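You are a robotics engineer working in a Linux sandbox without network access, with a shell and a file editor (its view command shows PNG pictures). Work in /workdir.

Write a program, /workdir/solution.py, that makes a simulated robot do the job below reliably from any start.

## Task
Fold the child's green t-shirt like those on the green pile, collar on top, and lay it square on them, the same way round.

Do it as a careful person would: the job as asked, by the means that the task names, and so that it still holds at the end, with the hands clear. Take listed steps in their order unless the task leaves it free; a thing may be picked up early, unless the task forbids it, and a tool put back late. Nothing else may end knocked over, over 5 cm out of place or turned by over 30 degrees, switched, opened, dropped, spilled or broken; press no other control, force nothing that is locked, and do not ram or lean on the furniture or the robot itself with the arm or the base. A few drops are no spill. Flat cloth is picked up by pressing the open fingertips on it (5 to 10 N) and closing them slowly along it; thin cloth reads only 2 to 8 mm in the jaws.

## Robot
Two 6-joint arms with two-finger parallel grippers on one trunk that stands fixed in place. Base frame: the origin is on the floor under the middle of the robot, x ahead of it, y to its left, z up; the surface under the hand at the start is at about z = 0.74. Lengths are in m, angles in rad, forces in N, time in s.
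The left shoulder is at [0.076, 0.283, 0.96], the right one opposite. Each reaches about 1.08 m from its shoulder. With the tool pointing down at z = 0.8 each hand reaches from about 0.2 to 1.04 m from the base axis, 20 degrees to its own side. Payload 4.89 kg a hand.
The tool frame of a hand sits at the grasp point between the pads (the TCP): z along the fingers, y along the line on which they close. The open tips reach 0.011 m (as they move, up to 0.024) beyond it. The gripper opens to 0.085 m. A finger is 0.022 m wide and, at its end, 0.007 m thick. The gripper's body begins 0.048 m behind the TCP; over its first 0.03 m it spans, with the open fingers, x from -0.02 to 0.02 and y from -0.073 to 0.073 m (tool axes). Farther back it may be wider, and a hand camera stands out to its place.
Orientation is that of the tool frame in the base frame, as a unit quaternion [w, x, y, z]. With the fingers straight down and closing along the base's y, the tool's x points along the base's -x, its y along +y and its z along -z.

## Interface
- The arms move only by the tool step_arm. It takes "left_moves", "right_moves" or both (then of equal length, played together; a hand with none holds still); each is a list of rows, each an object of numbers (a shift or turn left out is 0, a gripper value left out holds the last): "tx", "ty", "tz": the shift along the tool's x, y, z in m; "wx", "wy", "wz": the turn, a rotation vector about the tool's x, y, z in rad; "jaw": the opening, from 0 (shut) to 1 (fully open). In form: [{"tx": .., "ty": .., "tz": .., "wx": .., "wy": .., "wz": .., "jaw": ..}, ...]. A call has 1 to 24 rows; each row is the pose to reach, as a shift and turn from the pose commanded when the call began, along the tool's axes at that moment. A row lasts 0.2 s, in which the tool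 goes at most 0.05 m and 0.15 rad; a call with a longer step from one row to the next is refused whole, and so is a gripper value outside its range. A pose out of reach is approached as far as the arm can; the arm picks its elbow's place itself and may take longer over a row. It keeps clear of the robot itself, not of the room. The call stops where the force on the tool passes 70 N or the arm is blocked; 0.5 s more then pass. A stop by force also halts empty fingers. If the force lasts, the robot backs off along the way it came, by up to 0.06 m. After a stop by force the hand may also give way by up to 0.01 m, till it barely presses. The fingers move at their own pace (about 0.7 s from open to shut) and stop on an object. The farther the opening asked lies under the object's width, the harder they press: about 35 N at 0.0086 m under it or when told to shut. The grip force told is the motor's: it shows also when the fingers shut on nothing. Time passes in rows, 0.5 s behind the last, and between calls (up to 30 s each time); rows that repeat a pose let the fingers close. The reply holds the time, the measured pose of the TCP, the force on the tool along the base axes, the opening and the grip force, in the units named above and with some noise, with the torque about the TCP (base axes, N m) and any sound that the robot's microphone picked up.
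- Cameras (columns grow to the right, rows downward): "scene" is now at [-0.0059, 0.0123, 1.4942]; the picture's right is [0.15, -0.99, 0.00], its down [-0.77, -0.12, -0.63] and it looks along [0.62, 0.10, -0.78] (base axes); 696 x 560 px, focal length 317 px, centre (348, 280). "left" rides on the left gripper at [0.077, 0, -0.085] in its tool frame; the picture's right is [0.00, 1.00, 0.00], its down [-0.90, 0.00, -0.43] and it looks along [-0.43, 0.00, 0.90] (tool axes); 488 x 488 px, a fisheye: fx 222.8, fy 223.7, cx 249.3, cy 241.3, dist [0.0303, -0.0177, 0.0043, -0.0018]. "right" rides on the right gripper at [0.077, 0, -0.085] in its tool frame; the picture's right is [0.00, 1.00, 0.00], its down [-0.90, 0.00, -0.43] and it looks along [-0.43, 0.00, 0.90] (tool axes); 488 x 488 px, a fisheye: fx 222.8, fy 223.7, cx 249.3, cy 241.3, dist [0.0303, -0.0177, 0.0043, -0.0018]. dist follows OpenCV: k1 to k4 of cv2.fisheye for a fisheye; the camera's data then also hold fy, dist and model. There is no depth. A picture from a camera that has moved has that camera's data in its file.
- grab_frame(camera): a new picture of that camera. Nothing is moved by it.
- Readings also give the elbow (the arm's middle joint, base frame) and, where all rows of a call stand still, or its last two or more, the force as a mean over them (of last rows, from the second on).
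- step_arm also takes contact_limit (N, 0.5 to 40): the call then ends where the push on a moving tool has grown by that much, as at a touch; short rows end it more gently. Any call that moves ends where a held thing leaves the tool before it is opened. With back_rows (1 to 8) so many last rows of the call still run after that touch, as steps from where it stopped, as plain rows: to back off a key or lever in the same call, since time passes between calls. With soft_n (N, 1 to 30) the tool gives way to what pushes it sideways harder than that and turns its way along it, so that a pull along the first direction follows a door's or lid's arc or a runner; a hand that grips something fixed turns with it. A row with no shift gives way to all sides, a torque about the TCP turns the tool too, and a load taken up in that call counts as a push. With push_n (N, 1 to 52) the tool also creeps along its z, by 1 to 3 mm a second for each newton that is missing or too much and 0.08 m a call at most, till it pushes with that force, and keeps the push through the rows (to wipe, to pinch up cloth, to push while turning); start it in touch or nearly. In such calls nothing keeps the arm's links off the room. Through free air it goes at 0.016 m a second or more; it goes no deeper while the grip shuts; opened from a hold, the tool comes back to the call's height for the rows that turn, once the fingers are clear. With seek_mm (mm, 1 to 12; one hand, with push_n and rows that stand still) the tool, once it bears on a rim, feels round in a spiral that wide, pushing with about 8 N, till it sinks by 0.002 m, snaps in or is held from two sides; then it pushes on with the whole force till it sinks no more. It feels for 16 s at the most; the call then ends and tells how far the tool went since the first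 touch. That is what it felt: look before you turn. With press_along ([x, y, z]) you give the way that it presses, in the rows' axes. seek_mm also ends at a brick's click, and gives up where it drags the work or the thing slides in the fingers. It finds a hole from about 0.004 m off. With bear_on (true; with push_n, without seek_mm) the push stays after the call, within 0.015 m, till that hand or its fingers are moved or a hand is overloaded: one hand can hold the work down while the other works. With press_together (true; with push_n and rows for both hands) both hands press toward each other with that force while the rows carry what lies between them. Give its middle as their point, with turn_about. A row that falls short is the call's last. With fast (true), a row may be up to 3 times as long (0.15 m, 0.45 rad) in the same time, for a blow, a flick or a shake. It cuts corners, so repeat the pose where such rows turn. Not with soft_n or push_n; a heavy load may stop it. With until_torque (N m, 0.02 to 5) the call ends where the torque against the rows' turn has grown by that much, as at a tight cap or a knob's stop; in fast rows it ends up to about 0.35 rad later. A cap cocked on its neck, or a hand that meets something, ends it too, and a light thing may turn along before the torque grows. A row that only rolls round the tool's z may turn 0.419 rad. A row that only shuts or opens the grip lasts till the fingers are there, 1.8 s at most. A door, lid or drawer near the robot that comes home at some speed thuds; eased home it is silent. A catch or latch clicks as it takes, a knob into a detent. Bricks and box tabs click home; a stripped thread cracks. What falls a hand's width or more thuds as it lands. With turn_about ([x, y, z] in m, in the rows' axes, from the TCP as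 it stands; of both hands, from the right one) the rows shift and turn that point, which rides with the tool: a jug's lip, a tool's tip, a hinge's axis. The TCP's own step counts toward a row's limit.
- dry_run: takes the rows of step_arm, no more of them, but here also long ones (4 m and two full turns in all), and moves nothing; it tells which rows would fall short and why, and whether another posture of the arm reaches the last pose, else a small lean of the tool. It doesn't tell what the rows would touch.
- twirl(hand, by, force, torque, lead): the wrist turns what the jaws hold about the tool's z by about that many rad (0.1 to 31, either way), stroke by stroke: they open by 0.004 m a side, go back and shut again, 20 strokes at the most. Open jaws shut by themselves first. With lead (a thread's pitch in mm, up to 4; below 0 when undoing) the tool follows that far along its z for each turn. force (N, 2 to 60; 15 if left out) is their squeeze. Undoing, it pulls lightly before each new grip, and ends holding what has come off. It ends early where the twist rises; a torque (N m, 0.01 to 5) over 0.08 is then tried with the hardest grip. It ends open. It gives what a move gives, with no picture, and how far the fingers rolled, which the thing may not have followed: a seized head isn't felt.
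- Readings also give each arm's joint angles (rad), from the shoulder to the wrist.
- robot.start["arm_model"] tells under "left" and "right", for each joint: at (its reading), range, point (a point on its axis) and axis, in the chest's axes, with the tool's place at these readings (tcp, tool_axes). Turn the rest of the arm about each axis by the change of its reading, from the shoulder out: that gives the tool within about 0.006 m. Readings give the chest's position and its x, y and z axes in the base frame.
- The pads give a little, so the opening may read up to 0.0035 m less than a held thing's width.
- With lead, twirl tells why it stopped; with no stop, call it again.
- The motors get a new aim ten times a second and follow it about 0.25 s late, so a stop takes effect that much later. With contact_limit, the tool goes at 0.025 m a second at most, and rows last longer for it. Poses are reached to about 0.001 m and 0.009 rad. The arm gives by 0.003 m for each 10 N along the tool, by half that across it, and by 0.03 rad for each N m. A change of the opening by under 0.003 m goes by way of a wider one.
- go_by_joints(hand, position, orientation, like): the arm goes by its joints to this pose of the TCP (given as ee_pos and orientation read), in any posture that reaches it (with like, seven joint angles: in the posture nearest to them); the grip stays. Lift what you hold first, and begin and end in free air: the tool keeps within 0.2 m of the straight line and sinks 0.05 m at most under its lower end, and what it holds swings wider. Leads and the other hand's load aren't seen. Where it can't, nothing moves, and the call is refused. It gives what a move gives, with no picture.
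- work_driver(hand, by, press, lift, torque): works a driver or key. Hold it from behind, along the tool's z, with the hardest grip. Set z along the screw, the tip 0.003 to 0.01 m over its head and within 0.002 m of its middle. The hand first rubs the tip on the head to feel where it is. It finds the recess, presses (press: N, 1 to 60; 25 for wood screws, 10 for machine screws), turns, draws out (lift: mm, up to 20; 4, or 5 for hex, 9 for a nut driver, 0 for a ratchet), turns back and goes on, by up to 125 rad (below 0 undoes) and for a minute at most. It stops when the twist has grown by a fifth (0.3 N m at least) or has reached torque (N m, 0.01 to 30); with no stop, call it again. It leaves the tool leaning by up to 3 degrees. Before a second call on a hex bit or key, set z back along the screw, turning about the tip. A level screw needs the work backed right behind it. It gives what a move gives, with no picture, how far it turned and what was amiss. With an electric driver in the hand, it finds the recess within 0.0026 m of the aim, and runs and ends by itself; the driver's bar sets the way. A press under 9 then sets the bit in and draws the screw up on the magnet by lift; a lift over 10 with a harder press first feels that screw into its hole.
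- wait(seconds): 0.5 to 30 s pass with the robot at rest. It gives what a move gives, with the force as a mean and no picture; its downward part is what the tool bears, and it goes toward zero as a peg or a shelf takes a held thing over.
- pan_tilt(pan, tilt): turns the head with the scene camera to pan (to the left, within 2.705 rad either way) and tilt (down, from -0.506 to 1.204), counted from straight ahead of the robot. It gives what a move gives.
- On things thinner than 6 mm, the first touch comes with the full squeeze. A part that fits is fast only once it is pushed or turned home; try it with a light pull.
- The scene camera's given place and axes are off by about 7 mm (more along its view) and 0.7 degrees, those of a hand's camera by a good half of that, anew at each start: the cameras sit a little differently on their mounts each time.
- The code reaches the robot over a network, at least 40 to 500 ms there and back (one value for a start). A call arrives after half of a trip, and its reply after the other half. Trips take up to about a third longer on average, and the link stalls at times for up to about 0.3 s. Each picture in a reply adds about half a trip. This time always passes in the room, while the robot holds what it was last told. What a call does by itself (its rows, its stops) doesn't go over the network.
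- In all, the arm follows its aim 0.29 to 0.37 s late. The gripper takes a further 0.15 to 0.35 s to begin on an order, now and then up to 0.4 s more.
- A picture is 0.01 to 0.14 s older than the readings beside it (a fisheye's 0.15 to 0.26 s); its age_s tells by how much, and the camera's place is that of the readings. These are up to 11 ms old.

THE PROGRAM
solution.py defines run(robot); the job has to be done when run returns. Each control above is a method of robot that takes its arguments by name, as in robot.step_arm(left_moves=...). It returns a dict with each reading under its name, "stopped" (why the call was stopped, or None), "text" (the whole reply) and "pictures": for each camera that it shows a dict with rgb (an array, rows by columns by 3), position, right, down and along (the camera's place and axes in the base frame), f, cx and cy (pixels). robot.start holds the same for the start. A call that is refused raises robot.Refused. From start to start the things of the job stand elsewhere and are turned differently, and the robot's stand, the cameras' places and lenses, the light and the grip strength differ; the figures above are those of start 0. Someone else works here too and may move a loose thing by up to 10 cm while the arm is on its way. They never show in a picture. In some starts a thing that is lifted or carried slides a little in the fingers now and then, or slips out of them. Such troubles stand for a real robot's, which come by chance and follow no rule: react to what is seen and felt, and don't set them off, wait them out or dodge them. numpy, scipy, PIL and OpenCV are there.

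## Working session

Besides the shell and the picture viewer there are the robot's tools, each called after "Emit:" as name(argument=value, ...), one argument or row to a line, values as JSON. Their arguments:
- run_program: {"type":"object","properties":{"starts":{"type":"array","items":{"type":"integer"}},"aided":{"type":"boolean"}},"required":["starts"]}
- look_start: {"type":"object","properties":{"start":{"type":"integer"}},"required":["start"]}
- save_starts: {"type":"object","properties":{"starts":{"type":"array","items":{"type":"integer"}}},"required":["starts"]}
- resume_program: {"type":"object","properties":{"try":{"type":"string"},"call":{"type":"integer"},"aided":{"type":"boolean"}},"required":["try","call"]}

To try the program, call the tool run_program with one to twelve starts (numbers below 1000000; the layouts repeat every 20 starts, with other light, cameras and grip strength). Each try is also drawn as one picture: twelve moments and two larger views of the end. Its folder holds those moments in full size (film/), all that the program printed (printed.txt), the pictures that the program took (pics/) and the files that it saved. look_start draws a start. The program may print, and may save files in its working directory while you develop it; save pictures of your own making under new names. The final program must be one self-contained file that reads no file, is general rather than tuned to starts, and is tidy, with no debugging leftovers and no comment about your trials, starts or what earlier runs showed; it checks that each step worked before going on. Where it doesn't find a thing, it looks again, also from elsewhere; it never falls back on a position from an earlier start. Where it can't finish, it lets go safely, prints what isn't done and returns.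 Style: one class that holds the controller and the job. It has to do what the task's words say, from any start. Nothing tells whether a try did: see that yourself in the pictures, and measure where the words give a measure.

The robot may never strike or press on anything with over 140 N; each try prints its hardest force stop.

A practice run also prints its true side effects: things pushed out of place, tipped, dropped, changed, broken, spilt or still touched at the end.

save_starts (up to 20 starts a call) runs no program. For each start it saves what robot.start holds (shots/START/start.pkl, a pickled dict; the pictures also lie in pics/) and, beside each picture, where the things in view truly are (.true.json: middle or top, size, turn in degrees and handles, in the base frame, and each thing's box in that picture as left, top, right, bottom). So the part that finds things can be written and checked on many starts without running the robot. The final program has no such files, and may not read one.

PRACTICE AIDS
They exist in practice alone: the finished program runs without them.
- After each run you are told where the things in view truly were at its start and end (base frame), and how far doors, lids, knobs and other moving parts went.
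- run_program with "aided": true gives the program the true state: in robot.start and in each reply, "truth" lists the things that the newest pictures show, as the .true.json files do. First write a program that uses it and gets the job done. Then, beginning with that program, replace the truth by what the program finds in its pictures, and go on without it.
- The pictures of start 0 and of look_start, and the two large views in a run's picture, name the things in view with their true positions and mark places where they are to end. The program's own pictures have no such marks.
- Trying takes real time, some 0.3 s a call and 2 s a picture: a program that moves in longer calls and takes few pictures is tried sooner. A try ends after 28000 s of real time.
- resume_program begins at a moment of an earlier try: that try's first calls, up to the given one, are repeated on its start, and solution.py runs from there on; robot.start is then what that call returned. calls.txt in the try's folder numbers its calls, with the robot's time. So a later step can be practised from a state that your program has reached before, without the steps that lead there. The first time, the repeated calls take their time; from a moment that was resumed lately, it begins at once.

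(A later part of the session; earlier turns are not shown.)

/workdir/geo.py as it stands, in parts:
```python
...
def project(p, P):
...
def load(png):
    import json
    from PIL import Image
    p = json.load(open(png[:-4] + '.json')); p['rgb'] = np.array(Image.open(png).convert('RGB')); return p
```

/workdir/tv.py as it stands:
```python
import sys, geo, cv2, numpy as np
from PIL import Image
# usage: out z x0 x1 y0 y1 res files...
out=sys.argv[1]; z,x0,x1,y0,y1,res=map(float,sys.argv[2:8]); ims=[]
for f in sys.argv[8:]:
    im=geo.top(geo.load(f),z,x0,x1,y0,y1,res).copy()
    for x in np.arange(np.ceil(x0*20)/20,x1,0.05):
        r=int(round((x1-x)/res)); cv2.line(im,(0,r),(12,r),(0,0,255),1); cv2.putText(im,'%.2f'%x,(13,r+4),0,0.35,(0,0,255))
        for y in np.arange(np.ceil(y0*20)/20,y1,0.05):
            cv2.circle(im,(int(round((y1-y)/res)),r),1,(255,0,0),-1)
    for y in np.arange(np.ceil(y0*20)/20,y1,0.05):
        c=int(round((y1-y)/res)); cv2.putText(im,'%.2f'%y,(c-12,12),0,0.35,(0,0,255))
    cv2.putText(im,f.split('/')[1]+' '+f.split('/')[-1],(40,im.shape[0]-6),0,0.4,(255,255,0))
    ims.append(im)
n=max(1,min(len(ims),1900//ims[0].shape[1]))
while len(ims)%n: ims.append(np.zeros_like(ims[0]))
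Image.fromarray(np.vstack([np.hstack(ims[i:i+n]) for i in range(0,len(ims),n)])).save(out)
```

View /workdir/pics/m.png

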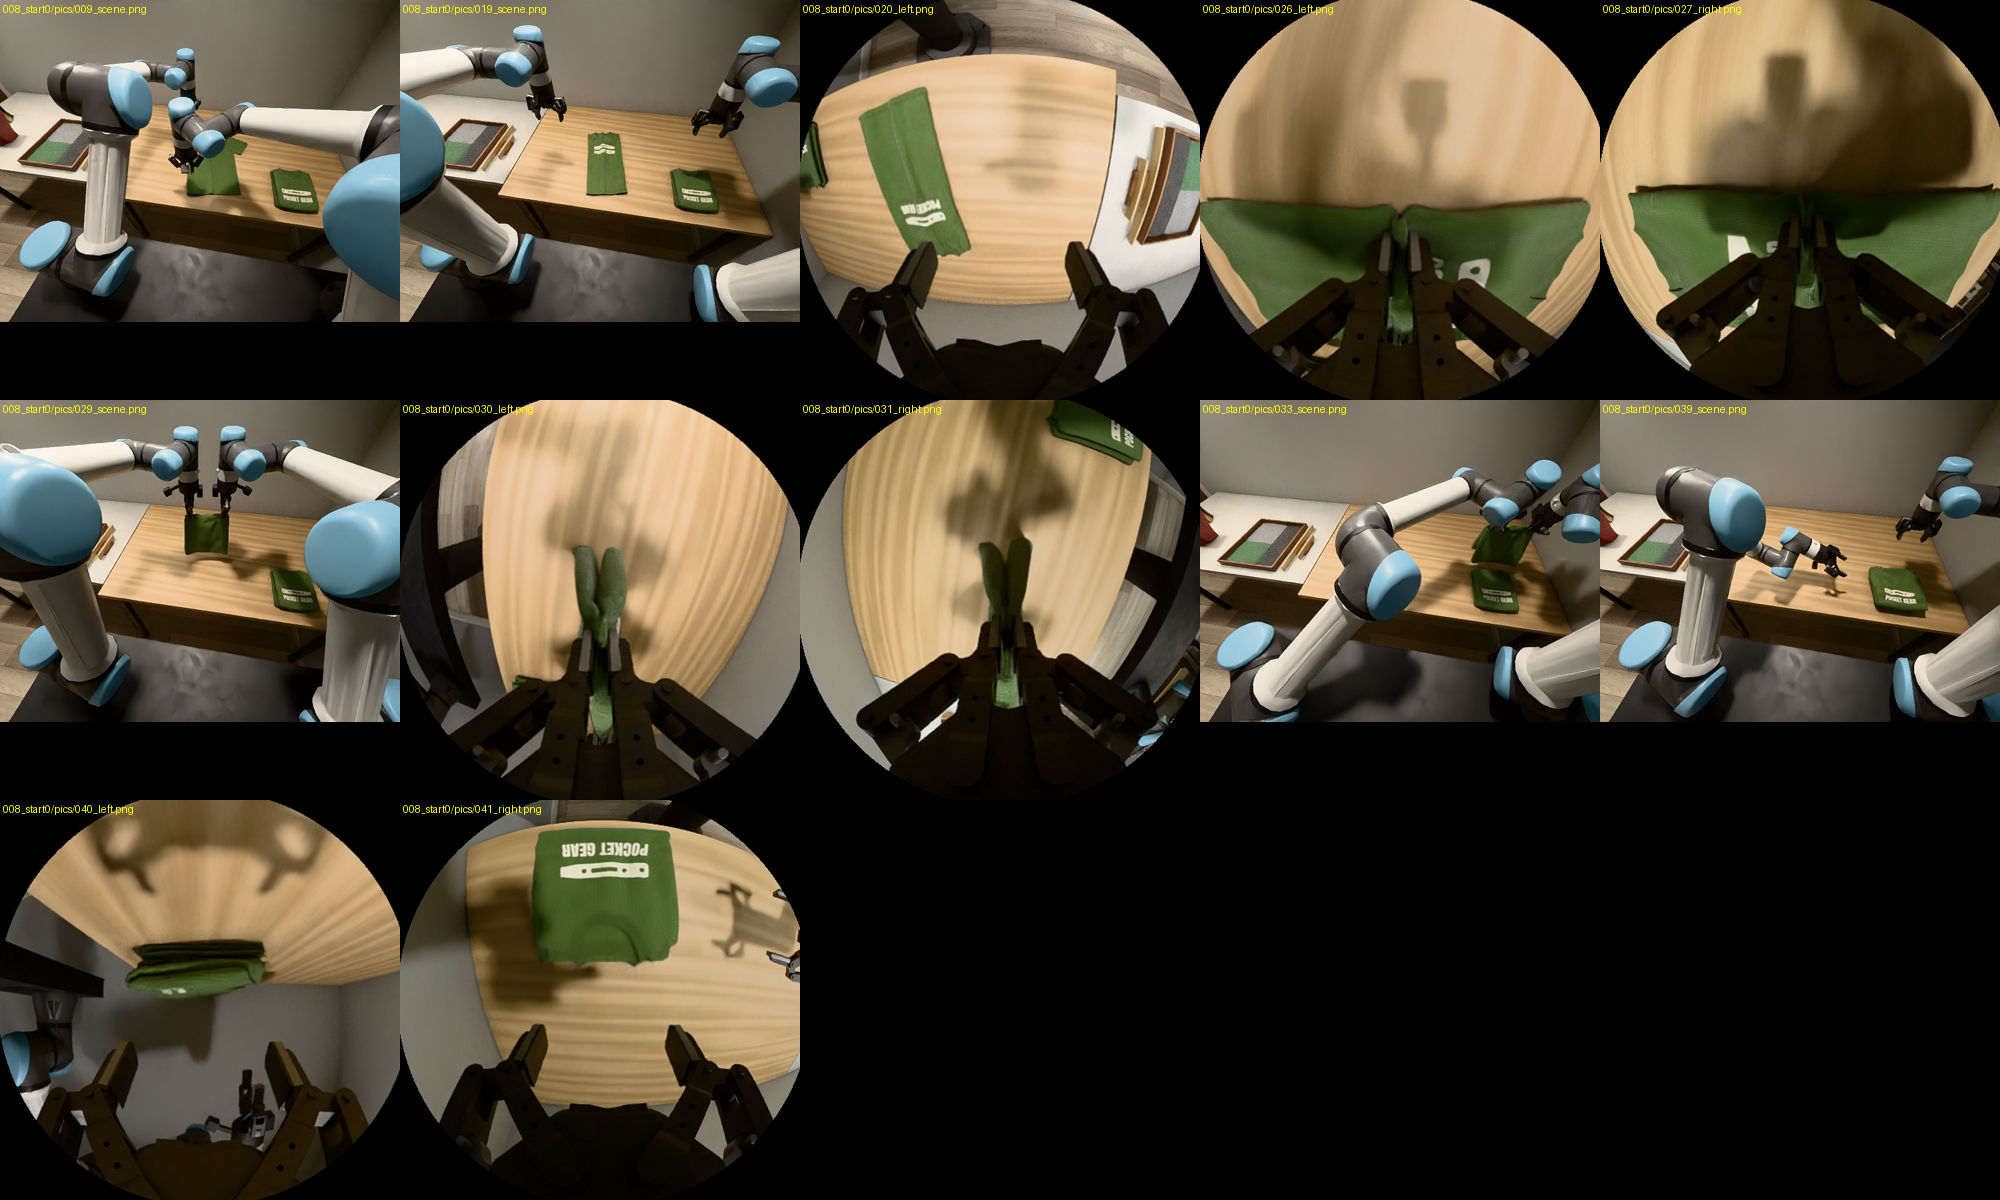

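```bash
cd /workdir; R=runs/008_start0; python3 tv.py pics/a.png 0.795 0.33 0.68 -0.52 -0.18 0.0006 $R/pics/041_right.png runs/007_start0/pics/028_right.png; python3 -c "
from PIL import Image
a=Image.open('pics/a.png'); b=Image.open('$R/pics/040_left.png').crop((120,140,370,290)).resize((1000,600),Image.BICUBIC); c=Image.open('$R/film.png').crop((0,600,1280,1000))
W=Image.new('RGB',(2140,1000)); W.paste(a,(0,0)); W.paste(b,(1140,0)); W.paste(c,(0,600)); W.save('pics/m.png')"
```

```text
(no output)
```

View /workdir/pics/m.png

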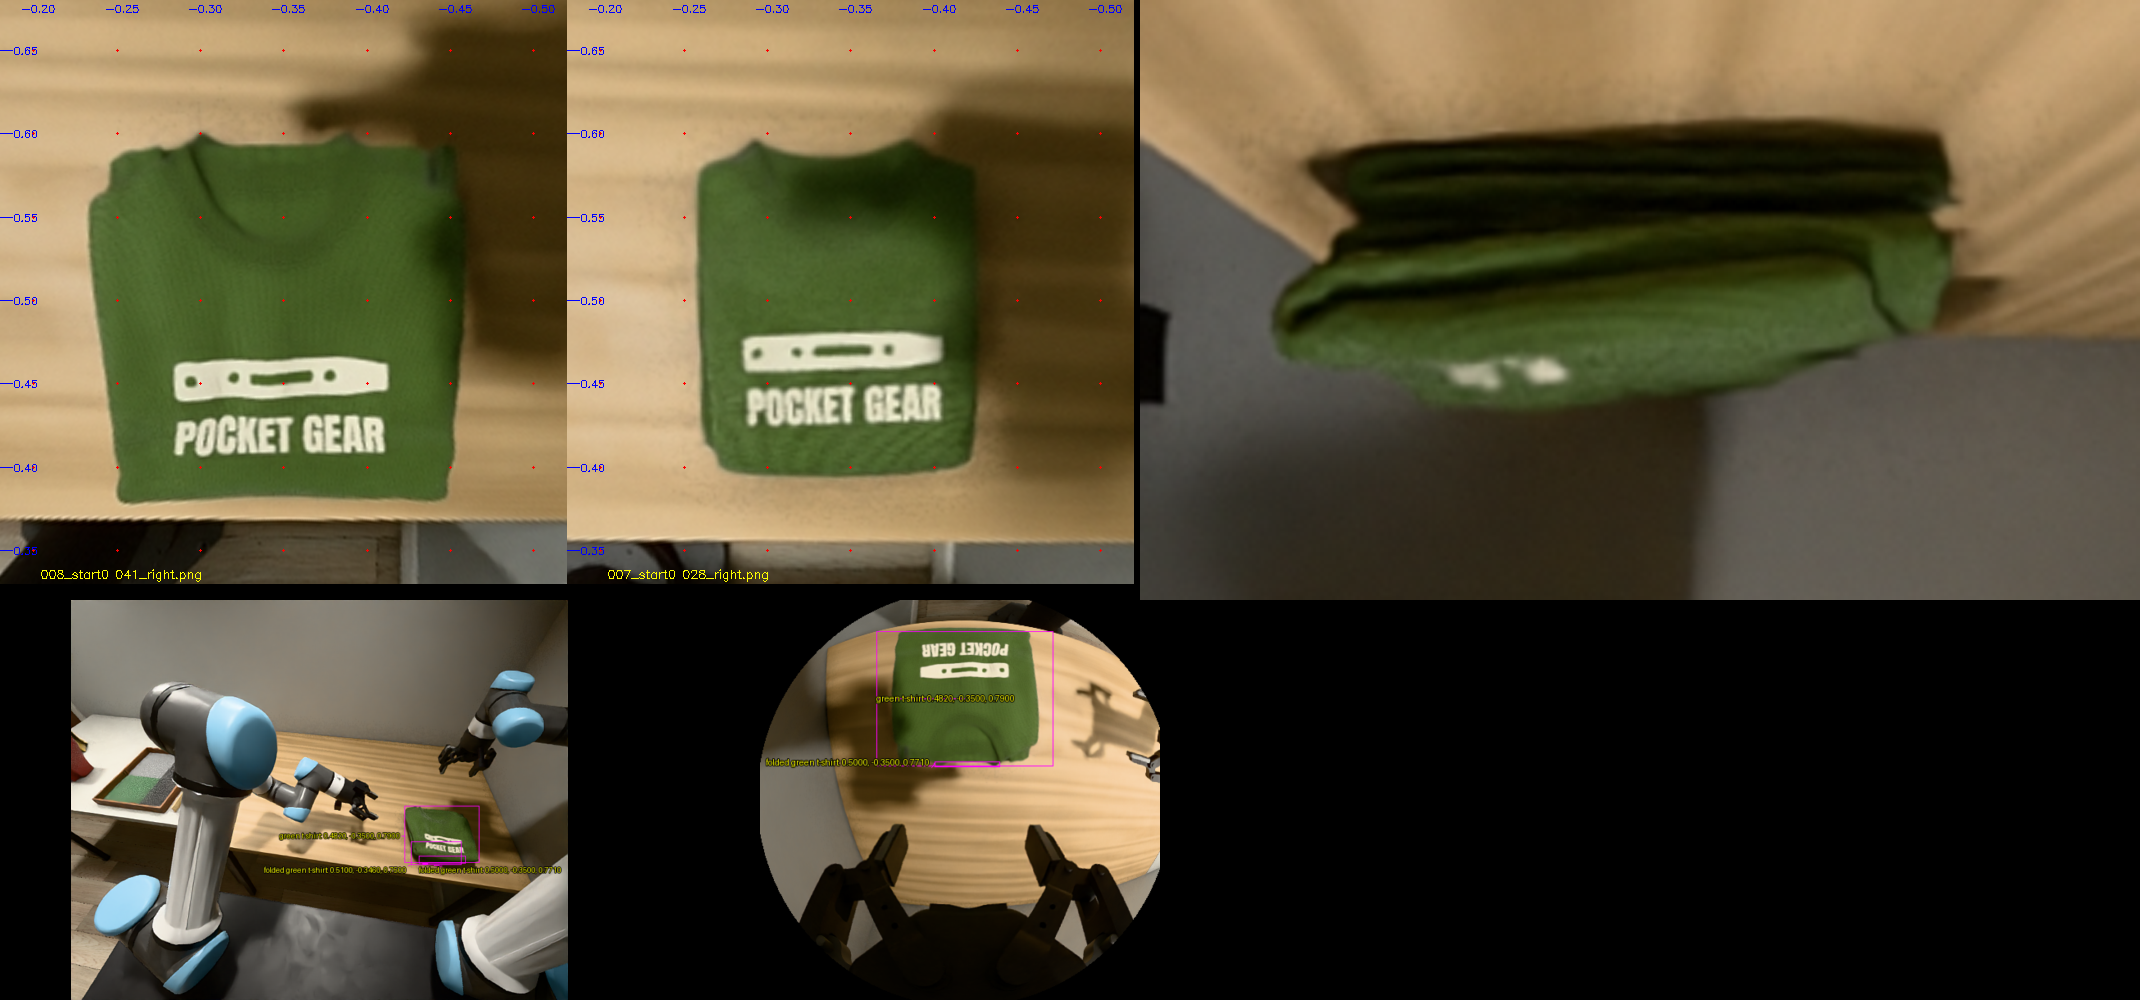

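```bash
cd /workdir; cat > stats.py <<'EOF'
import json,numpy as np,pickle,geo,cv2
for i in range(20):
    T=json.load(open(f'shots/{i}/pics/000_scene.true.json'))['things'];t=T[0]
    s=pickle.load(open(f'shots/{i}/start.pkl','rb'))
    c=np.array(t['own_corners']); h=(c[0]+c[1])/2; u=np.array(t['neck'])-h; u[2]=0; u/=np.linalg.norm(u); v=np.array([-u[1],u[0],0])
    out=[]
    for cam in ('scene','left','right'):
        p=s['pictures'][cam]; im=cv2.GaussianBlur(p['rgb'].astype('f4'),(0,0),0.7)
        def samp(us,vs,o=h):
            U,V=np.meshgrid(us,vs); a,b=geo.project(p,o+U[...,None]*u+V[...,None]*v)
            x=cv2.remap(im,a.astype('f4'),b.astype('f4'),cv2.INTER_LINEAR).reshape(-1,3); return x[x.sum(1)>100]
        g=samp(np.arange(0.04,0.2,0.004),np.arange(-0.13,0.13,0.004)); w=samp(np.arange(0.04,0.2,0.004),np.r_[np.arange(0.21,0.3,0.004),-np.arange(0.21,0.27,0.004)])
        pr=samp(np.arange(0.24,0.33,0.002),np.arange(-0.07,0.07,0.002))
        pr=pr[np.argsort(-pr[:,2])[:200]] if len(pr)>200 else np.ones((2,3))
        f=lambda x,q:'%.2f/%.2f'%(np.percentile(x[:,0]/x[:,1],q),np.percentile(x[:,2]/x[:,1],q)) if len(x) else '-'
        out.append('g %s w %s p %s'%(f(g,97),f(w,3),f(pr,50)))
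    print(i,' | '.join(out))
EOF
python3 stats.py
```

```text
0 g 0.85/0.51 w 1.19/0.57 p 1.06/0.84 | g 0.82/0.55 w 1.13/0.61 p 1.02/0.90 | g 0.80/0.57 w 1.11/0.62 p 0.99/0.89
1 g 0.86/0.44 w 1.22/0.66 p 1.08/0.84 | g 0.86/0.49 w 1.20/0.66 p 1.07/0.88 | g 0.89/0.56 w 1.03/0.69 p 1.00/0.98
2 g 0.85/0.45 w 1.24/0.66 p 1.08/0.85 | g 0.84/0.49 w 1.16/0.66 p 1.06/0.88 | g 0.85/0.56 w 1.17/0.74 p 1.04/0.89
3 g 0.79/0.52 w 1.15/0.69 p 1.01/0.86 | g 0.81/0.52 w 1.15/0.66 p 1.03/0.87 | g 0.82/0.58 w 1.16/0.73 p 1.02/0.89
4 g 0.83/0.50 w 1.17/0.67 p 1.03/0.86 | g 0.84/0.53 w 1.19/0.67 p 1.04/0.88 | g 0.88/0.57 w 1.22/0.72 p 1.06/0.88
5 g 0.84/0.48 w 1.21/0.67 p 1.05/0.87 | g 0.91/0.50 w 1.26/0.64 p 1.11/0.86 | g 0.88/0.54 w 1.24/0.68 p 1.08/0.88
6 g 0.81/0.42 w 1.21/0.66 p 1.05/0.87 | g 0.82/0.46 w 1.20/0.67 p 1.05/0.90 | g 0.82/0.49 w 1.17/0.69 p 1.03/0.88
7 g 0.86/0.49 w 1.25/0.68 p 1.07/0.84 | g 0.87/0.50 w 1.22/0.66 p 1.08/0.87 | g 0.91/0.50 w 1.30/0.64 p 1.13/0.84
8 g 0.82/0.50 w 1.19/0.67 p 1.04/0.86 | g 0.83/0.52 w 1.20/0.66 p 1.05/0.90 | g 0.88/0.54 w 1.24/0.67 p 1.07/0.86
9 g 0.86/0.43 w 1.25/0.65 p 1.06/0.83 | g 0.89/0.50 w 1.26/0.69 p 1.10/0.85 | g 0.89/0.54 w 1.24/0.69 p 1.08/0.86
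10 g 0.81/0.51 w 1.18/0.65 p 1.02/0.87 | g 0.81/0.51 w 1.17/0.58 p 1.04/0.88 | g 0.81/0.57 w 1.12/0.65 p 1.00/0.90
11 g 0.87/0.51 w 1.14/0.70 p 1.01/0.86 | g 0.86/0.52 w 1.16/0.69 p 1.04/0.89 | g 0.91/0.56 w 1.19/0.73 p 1.07/0.88
12 g 0.85/0.45 w 1.21/0.67 p 1.07/0.85 | g 0.94/0.49 w 1.28/0.63 p 1.11/0.84 | g 0.90/0.54 w 1.27/0.68 p 1.09/0.86
13 g 0.83/0.48 w 1.19/0.67 p 1.05/0.85 | g 0.82/0.51 w 1.17/0.66 p 1.04/0.88 | g 0.84/0.56 w 1.12/0.73 p 1.04/0.90
14 g 0.86/0.49 w 1.19/0.64 p 1.05/0.83 | g 0.86/0.51 w 1.05/0.64 p 1.00/0.89 | g 0.83/0.54 w 1.14/0.71 p 1.01/0.88
15 g 0.81/0.41 w 1.22/0.64 p 1.06/0.85 | g 0.86/0.47 w 1.23/0.64 p 1.09/0.84 | g 0.85/0.51 w 1.22/0.68 p 1.07/0.86
16 g 0.78/0.57 w 1.12/0.73 p 0.99/0.91 | g 0.81/0.59 w 1.17/0.70 p 1.03/0.91 | g 0.83/0.66 w 1.16/0.74 p 1.00/0.92
17 g 0.87/0.51 w 1.24/0.67 p 1.06/0.84 | g 0.86/0.52 w 1.22/0.67 p 1.06/0.88 | g 0.85/0.55 w 1.21/0.69 p 1.05/0.89
18 g 0.77/0.46 w 1.13/0.66 p 1.01/0.87 | g 0.76/0.49 w 1.13/0.66 p 0.99/0.88 | g 0.78/0.54 w 1.14/0.73 p 1.00/0.88
19 g 0.79/0.53 w 1.15/0.69 p 1.01/0.87 | g 0.79/0.58 w 1.11/0.70 p 1.00/0.92 | g 0.81/0.58 w 1.15/0.73 p 1.01/0.90
```

```bash
cd /workdir; cat > main.py <<'EOF'
"""Fold a T-shirt that lies face up and lay it on the pile of folded ones.

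Both hands pinch the shirt along a fold line, lift it until the cloth on either side hangs,
and lay it down so that one part ends beneath the other. That tucks each side under, and
then the lower half, which is laid straight onto the pile.

A place is (x, y, yaw) on the table. In the place of a shirt, u runs toward the collar and
v to the left. The flat shirt's place is the middle of its hem, the pile's is its centre.
"""
import cv2
import numpy as np
from scipy import ndimage, optimize
from scipy.spatial.transform import Rotation

HANDS = ("left", "right")
SIGN = {"left": 1, "right": -1}
UP = np.array([0.0, 0.0, 1.0])

TABLE = 0.74                    # height of the table top
TIP = 0.024                     # shut fingertips beyond the TCP
CAMERA = np.array([0.077, 0.0, -0.085])     # hand camera in the tool frame
PINCH_JAW = 0.5                 # opening from which cloth is pinched
GATHER = 0.02                   # cloth that each finger sweeps up in a pinch
PRESS = 7.0                     # push of the fingertips in a pinch
HELD = 0.0018                   # least opening with cloth in the jaws
ROLL = 0.008                    # a laid fold's edge lies so far inside its pinch line

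CELL = 0.002                    # grid of the top views
TABLE_GRID = np.stack(np.meshgrid(np.arange(0.1, 1.1, CELL), np.arange(-0.9, 0.7, CELL),
                                  indexing="ij"), -1)
SHIRT_GRID = np.stack(np.meshgrid(np.arange(-0.15, 0.65, CELL),
                                  np.arange(-200, 201) * CELL, indexing="ij"), -1)


class ShirtFolder:
    """The controller and the job. A step that cannot be done raises RuntimeError."""

    def __init__(self, robot):
        self.robot = robot
        self.state = robot.start
        self.shirt = None       # place of the shirt
        self.outline = None     # the flat shirt on SHIRT_GRID
        self.motif = None       # its print on SHIRT_GRID
        self.tucked = set()     # sides (+1 left, -1 right) that are folded under
        self.pile = None        # place of the pile
        self.pile_size = None   # its length and width
        self.pile_top = None    # height of its top
        self.pile_motif = None  # middle of its print, in its place

    # ---------------------------------------------------------------- geometry

    @staticmethod
    def to_table(place, points):
        c, s = np.cos(place[2]), np.sin(place[2])
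        return np.asarray(points) @ np.array([[c, s], [-s, c]]) + place[:2]

    @staticmethod
    def to_place(place, points):
        c, s = np.cos(place[2]), np.sin(place[2])
        return (np.asarray(points) - place[:2]) @ np.array([[c, -s], [s, c]])

    def spot(self, place, u, v, z):
        return np.append(self.to_table(place, (u, v)), z)

    @staticmethod
    def sample(image, grid, points):
        """Values of an image that lies on a grid, at these points; 0 outside it."""
        index = np.moveaxis((points - grid[0, 0]) / CELL, -1, 0)
        return ndimage.map_coordinates(np.asarray(image, np.float32), index, order=1)

    @staticmethod
    def depth_in(mask):
        """Distance from the edge of a mask, positive inside."""
        return CELL * (ndimage.distance_transform_edt(mask) - ndimage.distance_transform_edt(~mask))

    @staticmethod
    def pointing(yaw, pitch=0.0, splay=0.0, turn=0.0):
        """Fingers down and closing across the heading yaw + turn.

        Pitch leans the wrist along the heading yaw, splay leans it to the left of that.
        """
        return (Rotation.from_euler("ZYX", [yaw, pitch, -splay])
                * Rotation.from_euler("z", turn) * Rotation.from_euler("y", np.pi))

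    # ------------------------------------------------------------------ motion

    def pose(self, hand):
        w, x, y, z = self.state[hand + "_orientation"]
        return np.array(self.state[hand + "_ee_pos"]), Rotation.from_quat([x, y, z, w])

    def rows(self, paths, jaws=None):
        """Poses in the base frame as the rows of one call."""
        moves = {}
        for hand, poses in paths.items():
            origin, axes = self.pose(hand)
            moves[hand + "_moves"] = rows = []
            for i, (position, rotation) in enumerate(poses):
                values = (*axes.inv().apply(position - origin), *(axes.inv() * rotation).as_rotvec())
                rows.append(dict(zip(("tx", "ty", "tz", "wx", "wy", "wz"), map(float, values))))
                if jaws is not None:
                    rows[-1]["jaw"] = float(jaws[i])
        return moves

    def in_reach(self, paths):
        return "every row is in reach" in self.robot.dry_run(**self.rows(paths))["text"]

    def move(self, paths, step=0.045, jaw=None):
        """Take the hands through their poses together. Tells whether they got to the end."""
        last = {hand: self.pose(hand) for hand in paths}
        fine = {hand: [] for hand in paths}
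        for goals in zip(*paths.values()):
            legs = {hand: (goal[0] - last[hand][0], (last[hand][1].inv() * goal[1]).as_rotvec())
                    for hand, goal in zip(paths, goals)}
            count = max(max(np.linalg.norm(shift) / step, np.linalg.norm(turn) / 0.13)
                        for shift, turn in legs.values())
            for part in np.linspace(0, 1, int(count) + 2)[1:]:
                for hand, (shift, turn) in legs.items():
                    fine[hand].append((last[hand][0] + part * shift,
                                       last[hand][1] * Rotation.from_rotvec(part * turn)))
            last = dict(zip(paths, goals))
        total = len(next(iter(fine.values())))
        for chunk in np.array_split(np.arange(total), -(-total // 23)):
            settled = [*chunk, chunk[-1]]
            part = {hand: [poses[i] for i in settled] for hand, poses in fine.items()}
            jaws = None if jaw is None else [jaw] * len(settled)
            self.state = self.robot.step_arm(**self.rows(part, jaws))
            if self.state["stopped"] or any(
                    np.linalg.norm(self.pose(hand)[0] - poses[-1][0]) > 0.012
                    for hand, poses in part.items()):
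                return False
        return True

    def shifted(self, shift, hands=HANDS):
        return {hand: [(self.pose(hand)[0] + shift, self.pose(hand)[1])] for hand in hands}

    def holding(self):
        return [hand for hand in HANDS if HELD < self.state[hand + "_width"] < 0.018]

    def let_go(self):
        """Open just enough to free the cloth, and rise clear of it."""
        self.move(self.shifted(0.002 * UP), jaw=0.3)
        self.move(self.shifted(0.1 * UP), step=0.03)

    # ------------------------------------------------------------------ vision

    def picture(self, camera):
        return self.robot.grab_frame(camera=camera)["pictures"][camera]

    @staticmethod
    def top_view(picture, height=TABLE + 0.002):
        """A picture laid on a level plane: masks of green cloth, bare wood, white and seen."""
        rays = np.dstack([TABLE_GRID, np.full(TABLE_GRID.shape[:2], height)]) - picture["position"]
        x, y, z = (rays @ np.asarray(picture[axis]) for axis in ("right", "down", "along"))
        if picture.get("model") == "fisheye":
            radius = np.hypot(x, y) + 1e-9
            angle = np.minimum(np.arctan2(radius, z), 1.3)
            bent = angle * np.polyval([*picture["dist"][::-1], 1.0], angle ** 2)
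            x, y = x * bent / radius, y * bent / radius
            fingers = y > 0.1 + 0.7 * np.maximum(np.abs(x) - 0.5, 0)
            seen = (angle < 1.1) & ~fingers
        else:
            seen = z > 0.05
            x, y = x / np.maximum(z, 0.05), y / np.maximum(z, 0.05)
        column = picture["cx"] + picture["f"] * x
        row = picture["cy"] + picture.get("fy", picture["f"]) * y
        rgb = cv2.GaussianBlur(np.asarray(picture["rgb"], np.float32), (0, 0), 0.7)
        seen &= (column > 1) & (column < rgb.shape[1] - 2) & (row > 1) & (row < rgb.shape[0] - 2)
        rgb = cv2.remap(rgb, column.astype(np.float32), row.astype(np.float32), cv2.INTER_LINEAR)
        level = rgb[..., 1] + 1.0
        red, blue = rgb[..., 0] / level, rgb[..., 2] / level
        wood = seen & (red > 1.05) & (blue < 0.8) & (level > 60)
        wood_red = np.median(red[wood]) if wood.any() else 1.2
        wood_level = np.median(level[wood]) if wood.any() else 150.0
        cloth = seen & (red < 0.84 * wood_red) & (blue < 0.72) & (level > 12)
        cloth = ndimage.binary_opening(cloth, np.ones((2, 2)))
        white = seen & ~cloth & (red < 0.95 * wood_red) & (blue > 0.7) & (level > 0.3 * wood_level)
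        bare = seen & (red > 0.93 * wood_red) & (blue < 0.8) & (level > 0.4 * wood_level)
        return {"cloth": cloth, "bare": bare & ~white, "white": white, "seen": seen,
                "eye": np.asarray(picture["position"])}

    @staticmethod
    def pieces(cloth):
        """The separate pieces of cloth, largest first; those that barely touch are parted."""
        solid = ndimage.binary_fill_holes(ndimage.binary_closing(cloth, iterations=2))
        cores, count = ndimage.label(ndimage.distance_transform_edt(solid) * CELL > 0.03)
        if not count:
            return []
        distance, nearest = ndimage.distance_transform_edt(cores == 0, return_indices=True)
        owner = cores[tuple(nearest)] * (solid & (distance * CELL < 0.075))
        found = []
        for label in range(1, count + 1):
            parts, _ = ndimage.label(owner == label)
            found.append(parts == parts[cores == label][0])
        return sorted(found, key=np.sum, reverse=True)

    def piece_near(self, view, centre):
        found = [(np.linalg.norm(TABLE_GRID[piece].mean(0) - centre), i, piece)
                 for i, piece in enumerate(self.pieces(view["cloth"]))]
        return min(found)[2] if found and min(found)[0] < 0.2 else None

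    @staticmethod
    def print_on(view, piece):
        """The print on a piece of cloth, or None."""
        inner = ndimage.binary_erosion(piece, iterations=3)
        motif = inner & view["white"]
        groups, count = ndimage.label(ndimage.binary_dilation(motif, iterations=4))
        if not count:
            return None
        motif &= groups == 1 + np.argmax(ndimage.sum(motif, groups, range(1, count + 1)))
        return motif if motif.sum() * CELL ** 2 > 0.001 else None

    @staticmethod
    def wholly_seen(view, piece):
        return view["seen"][ndimage.binary_dilation(piece, iterations=3)].all()

    def spot_things(self, pictures):
        """Rough centres of the shirt and of the pile, or None."""
        views = [self.top_view(picture) for picture in pictures]
        found = self.pieces(np.any([view["cloth"] for view in views], axis=0))
        white = np.any([view["white"] for view in views], axis=0)
        printed = [piece for piece in found
                   if (white & ndimage.binary_erosion(piece, iterations=10)).sum() * CELL ** 2 > 5e-4]
        if len(printed) < 2 or printed[0].sum() * CELL ** 2 < 0.1:
            return None
        return [TABLE_GRID[piece].mean(0) for piece in printed[:2]]

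    def search(self):
        """Rough centres of the shirt and of the pile, looking from elsewhere if need be."""
        found = self.spot_things(self.state["pictures"].values())
        for pan, spread in ((0.0, 0.3), (-0.4, 0.5), (0.4, 0.15)):
            if found:
                break
            self.move({hand: [(np.array([0.55, SIGN[hand] * spread, 1.15]), self.pointing(0))]
                       for hand in HANDS}, jaw=1)
            self.state = self.robot.pan_tilt(pan=pan, tilt=0.95)
            found = self.spot_things([self.picture(camera) for camera in ("scene", *HANDS)])
        if not found:
            raise RuntimeError("the flat shirt and the pile were not both found")
        return found

    def look_over(self, targets):
        """Put the hands' cameras over these points of the table."""
        for tilt in (0.0, 0.25, 0.5, -0.25):
            paths = {}
            for hand, (centre, distance) in targets.items():
                rotation = self.pointing(0, pitch=-tilt)
                eye = np.append(centre, TABLE) - rotation.apply(UP) * distance
                paths[hand] = [(eye - rotation.apply(CAMERA), rotation)]
            if self.in_reach(paths) and self.move(paths, jaw=1):
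                return
        raise RuntimeError("no pose was found from which to look")

    def learn_shirt(self, view, centre):
        """Take place, outline and print from a view of the flat shirt."""
        piece = self.piece_near(view, centre)
        motif = None if piece is None else self.print_on(view, piece)
        if motif is None or not self.wholly_seen(view, piece):
            return False
        points = TABLE_GRID[piece][::7]
        middle = points.mean(0)

        def lopsided(yaw):
            place = np.append(middle, yaw)
            mirrored = self.to_table(place, self.to_place(place, points) * (1, -1))
            return 1 - self.sample(piece, TABLE_GRID, mirrored).mean()

        toward = TABLE_GRID[motif].mean(0) - middle
        yaw = min(np.arctan2(toward[1], toward[0]) + np.arange(-0.4, 0.4, 0.004), key=lopsided)
        if lopsided(yaw) > 0.04:
            return False
        place = np.append(middle, yaw)
        u, v = self.to_place(place, TABLE_GRID[piece]).T
        self.shirt = np.append(self.to_table(place, (u[np.abs(v) < 0.03].min(), 0)), yaw)
        cells = self.to_table(self.shirt, SHIRT_GRID)
        outline = self.sample(piece, TABLE_GRID, cells)
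        self.outline = outline + outline[:, ::-1] > 1
        self.motif = self.sample(motif, TABLE_GRID, cells) > 0.5
        return True

    def measure_pile(self, pictures, centre):
        """Take the pile's height from the parallax of its print, then its place and size."""
        height = TABLE + 0.04
        for _ in range(2):
            views = [self.top_view(picture, height) for picture in pictures]
            found = [self.piece_near(view, centre) for view in views]
            if any(piece is None or not self.wholly_seen(view, piece)
                   for view, piece in zip(views, found)):
                return False
            motifs = [self.print_on(view, piece) for view, piece in zip(views, found)]
            if any(motif is None for motif in motifs):
                return False
            middles = [TABLE_GRID[motif].mean(0) for motif in motifs]
            base, gap = views[1]["eye"][:2] - views[0]["eye"][:2], middles[1] - middles[0]
            along = gap @ base / (base @ base)
            height += (views[0]["eye"][2] - height) * along / (along - 1)
            if np.linalg.norm(gap - along * base) > 0.005 or not 0.005 < height - TABLE < 0.15:
                return False
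        piece, middle = found[0] & found[1], np.mean(middles, axis=0)
        toward = TABLE_GRID[piece].mean(0) - middle
        _, _, angle = cv2.minAreaRect(TABLE_GRID[motifs[0] | motifs[1]].astype(np.float32))
        yaw = max(np.radians(angle) + np.pi / 2 * np.arange(-3, 3),
                  key=lambda a: toward @ (np.cos(a), np.sin(a)) - 1e-6 * abs(a))
        local = self.to_place(np.append(middle, yaw), TABLE_GRID[piece])
        low, high = np.percentile(local, (0.1, 99.9), axis=0)
        self.pile = np.append(self.to_table(np.append(middle, yaw), (low + high) / 2), yaw)
        self.pile_size, self.pile_top = high - low + 2 * CELL, height
        self.pile_motif = self.to_place(self.pile, middle)
        return True
EOF
cat > tvis.py <<'EOF'
import pickle,json,numpy as np,time,types
from PIL import Image
exec(open('main.py').read())
ims=[]
for i in range(20):
    s=pickle.load(open(f'shots/{i}/start.pkl','rb')); T=json.load(open(f'shots/{i}/pics/000_scene.true.json'))['things']
    f=ShirtFolder(types.SimpleNamespace(start=s)); t=time.time()
    r=f.spot_things(s['pictures'].values())
    print(i,None if r is None else (np.round(r[0]-T[0]['centre'][:2],3),np.round(r[1]-T[1]['centre'][:2],3)),'%.1fs'%(time.time()-t))
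    if i in (5,12,16,2):
        row=[]
        for c in ('scene','left','right'):
            v=f.top_view(s['pictures'][c]); im=np.zeros(v['seen'].shape+(3,),'u1'); im[v['seen']]=60; im[v['bare']]=(200,150,90); im[v['cloth']]=(0,160,0); im[v['white']]=255
            row.append(im[::-1,::-1][60:,80:-80])
        ims.append(np.hstack(row))
Image.fromarray(np.vstack(ims)).save('pics/m.png')
EOF
python3 tvis.py
```

```text
0 (array([-0.021, -0.012]), array([-0.003, -0.007])) 0.2s
1 (array([-0.006,  0.004]), array([-0.003, -0.009])) 0.2s
2 (array([-0.011,  0.004]), array([-0.004, -0.005])) 0.2s
3 (array([-0.006, -0.001]), array([-0.003, -0.013])) 0.1s
4 (array([ 0.006, -0.002]), array([ 0.018, -0.016])) 0.2s
5 (array([-0.005,  0.003]), array([ 0.002, -0.009])) 0.2s
6 (array([-0.011,  0.007]), array([-0.009, -0.008])) 0.2s
7 (array([-0.022,  0.001]), array([-0.005, -0.018])) 0.2s
8 (array([-0.01, -0.  ]), array([-0.001, -0.016])) 0.2s
9 (array([-0.007, -0.001]), array([-0.001, -0.012])) 0.2s
10 (array([-0.008, -0.005]), array([-0.004, -0.019])) 0.2s
11 (array([-0.003, -0.003]), array([ 0.002, -0.013])) 0.2s
12 (array([0.012, 0.006]), array([0.041, 0.004])) 0.2s
13 (array([-0.01 ,  0.002]), array([-0.001, -0.011])) 0.2s
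14 (array([-0.01 , -0.003]), array([-0.006, -0.015])) 0.2s
15 (array([-0.012, -0.003]), array([-0.002, -0.009])) 0.2s
16 (array([-0.005,  0.004]), array([0.   , 0.008])) 0.2s
17 (array([-0.007,  0.011]), array([-0.002, -0.014])) 0.2s
18 (array([-0.009,  0.005]), array([-0.001, -0.005])) 0.2s
19 (array([-0.007,  0.005]), array([-0.007, -0.011])) 0.2s
```

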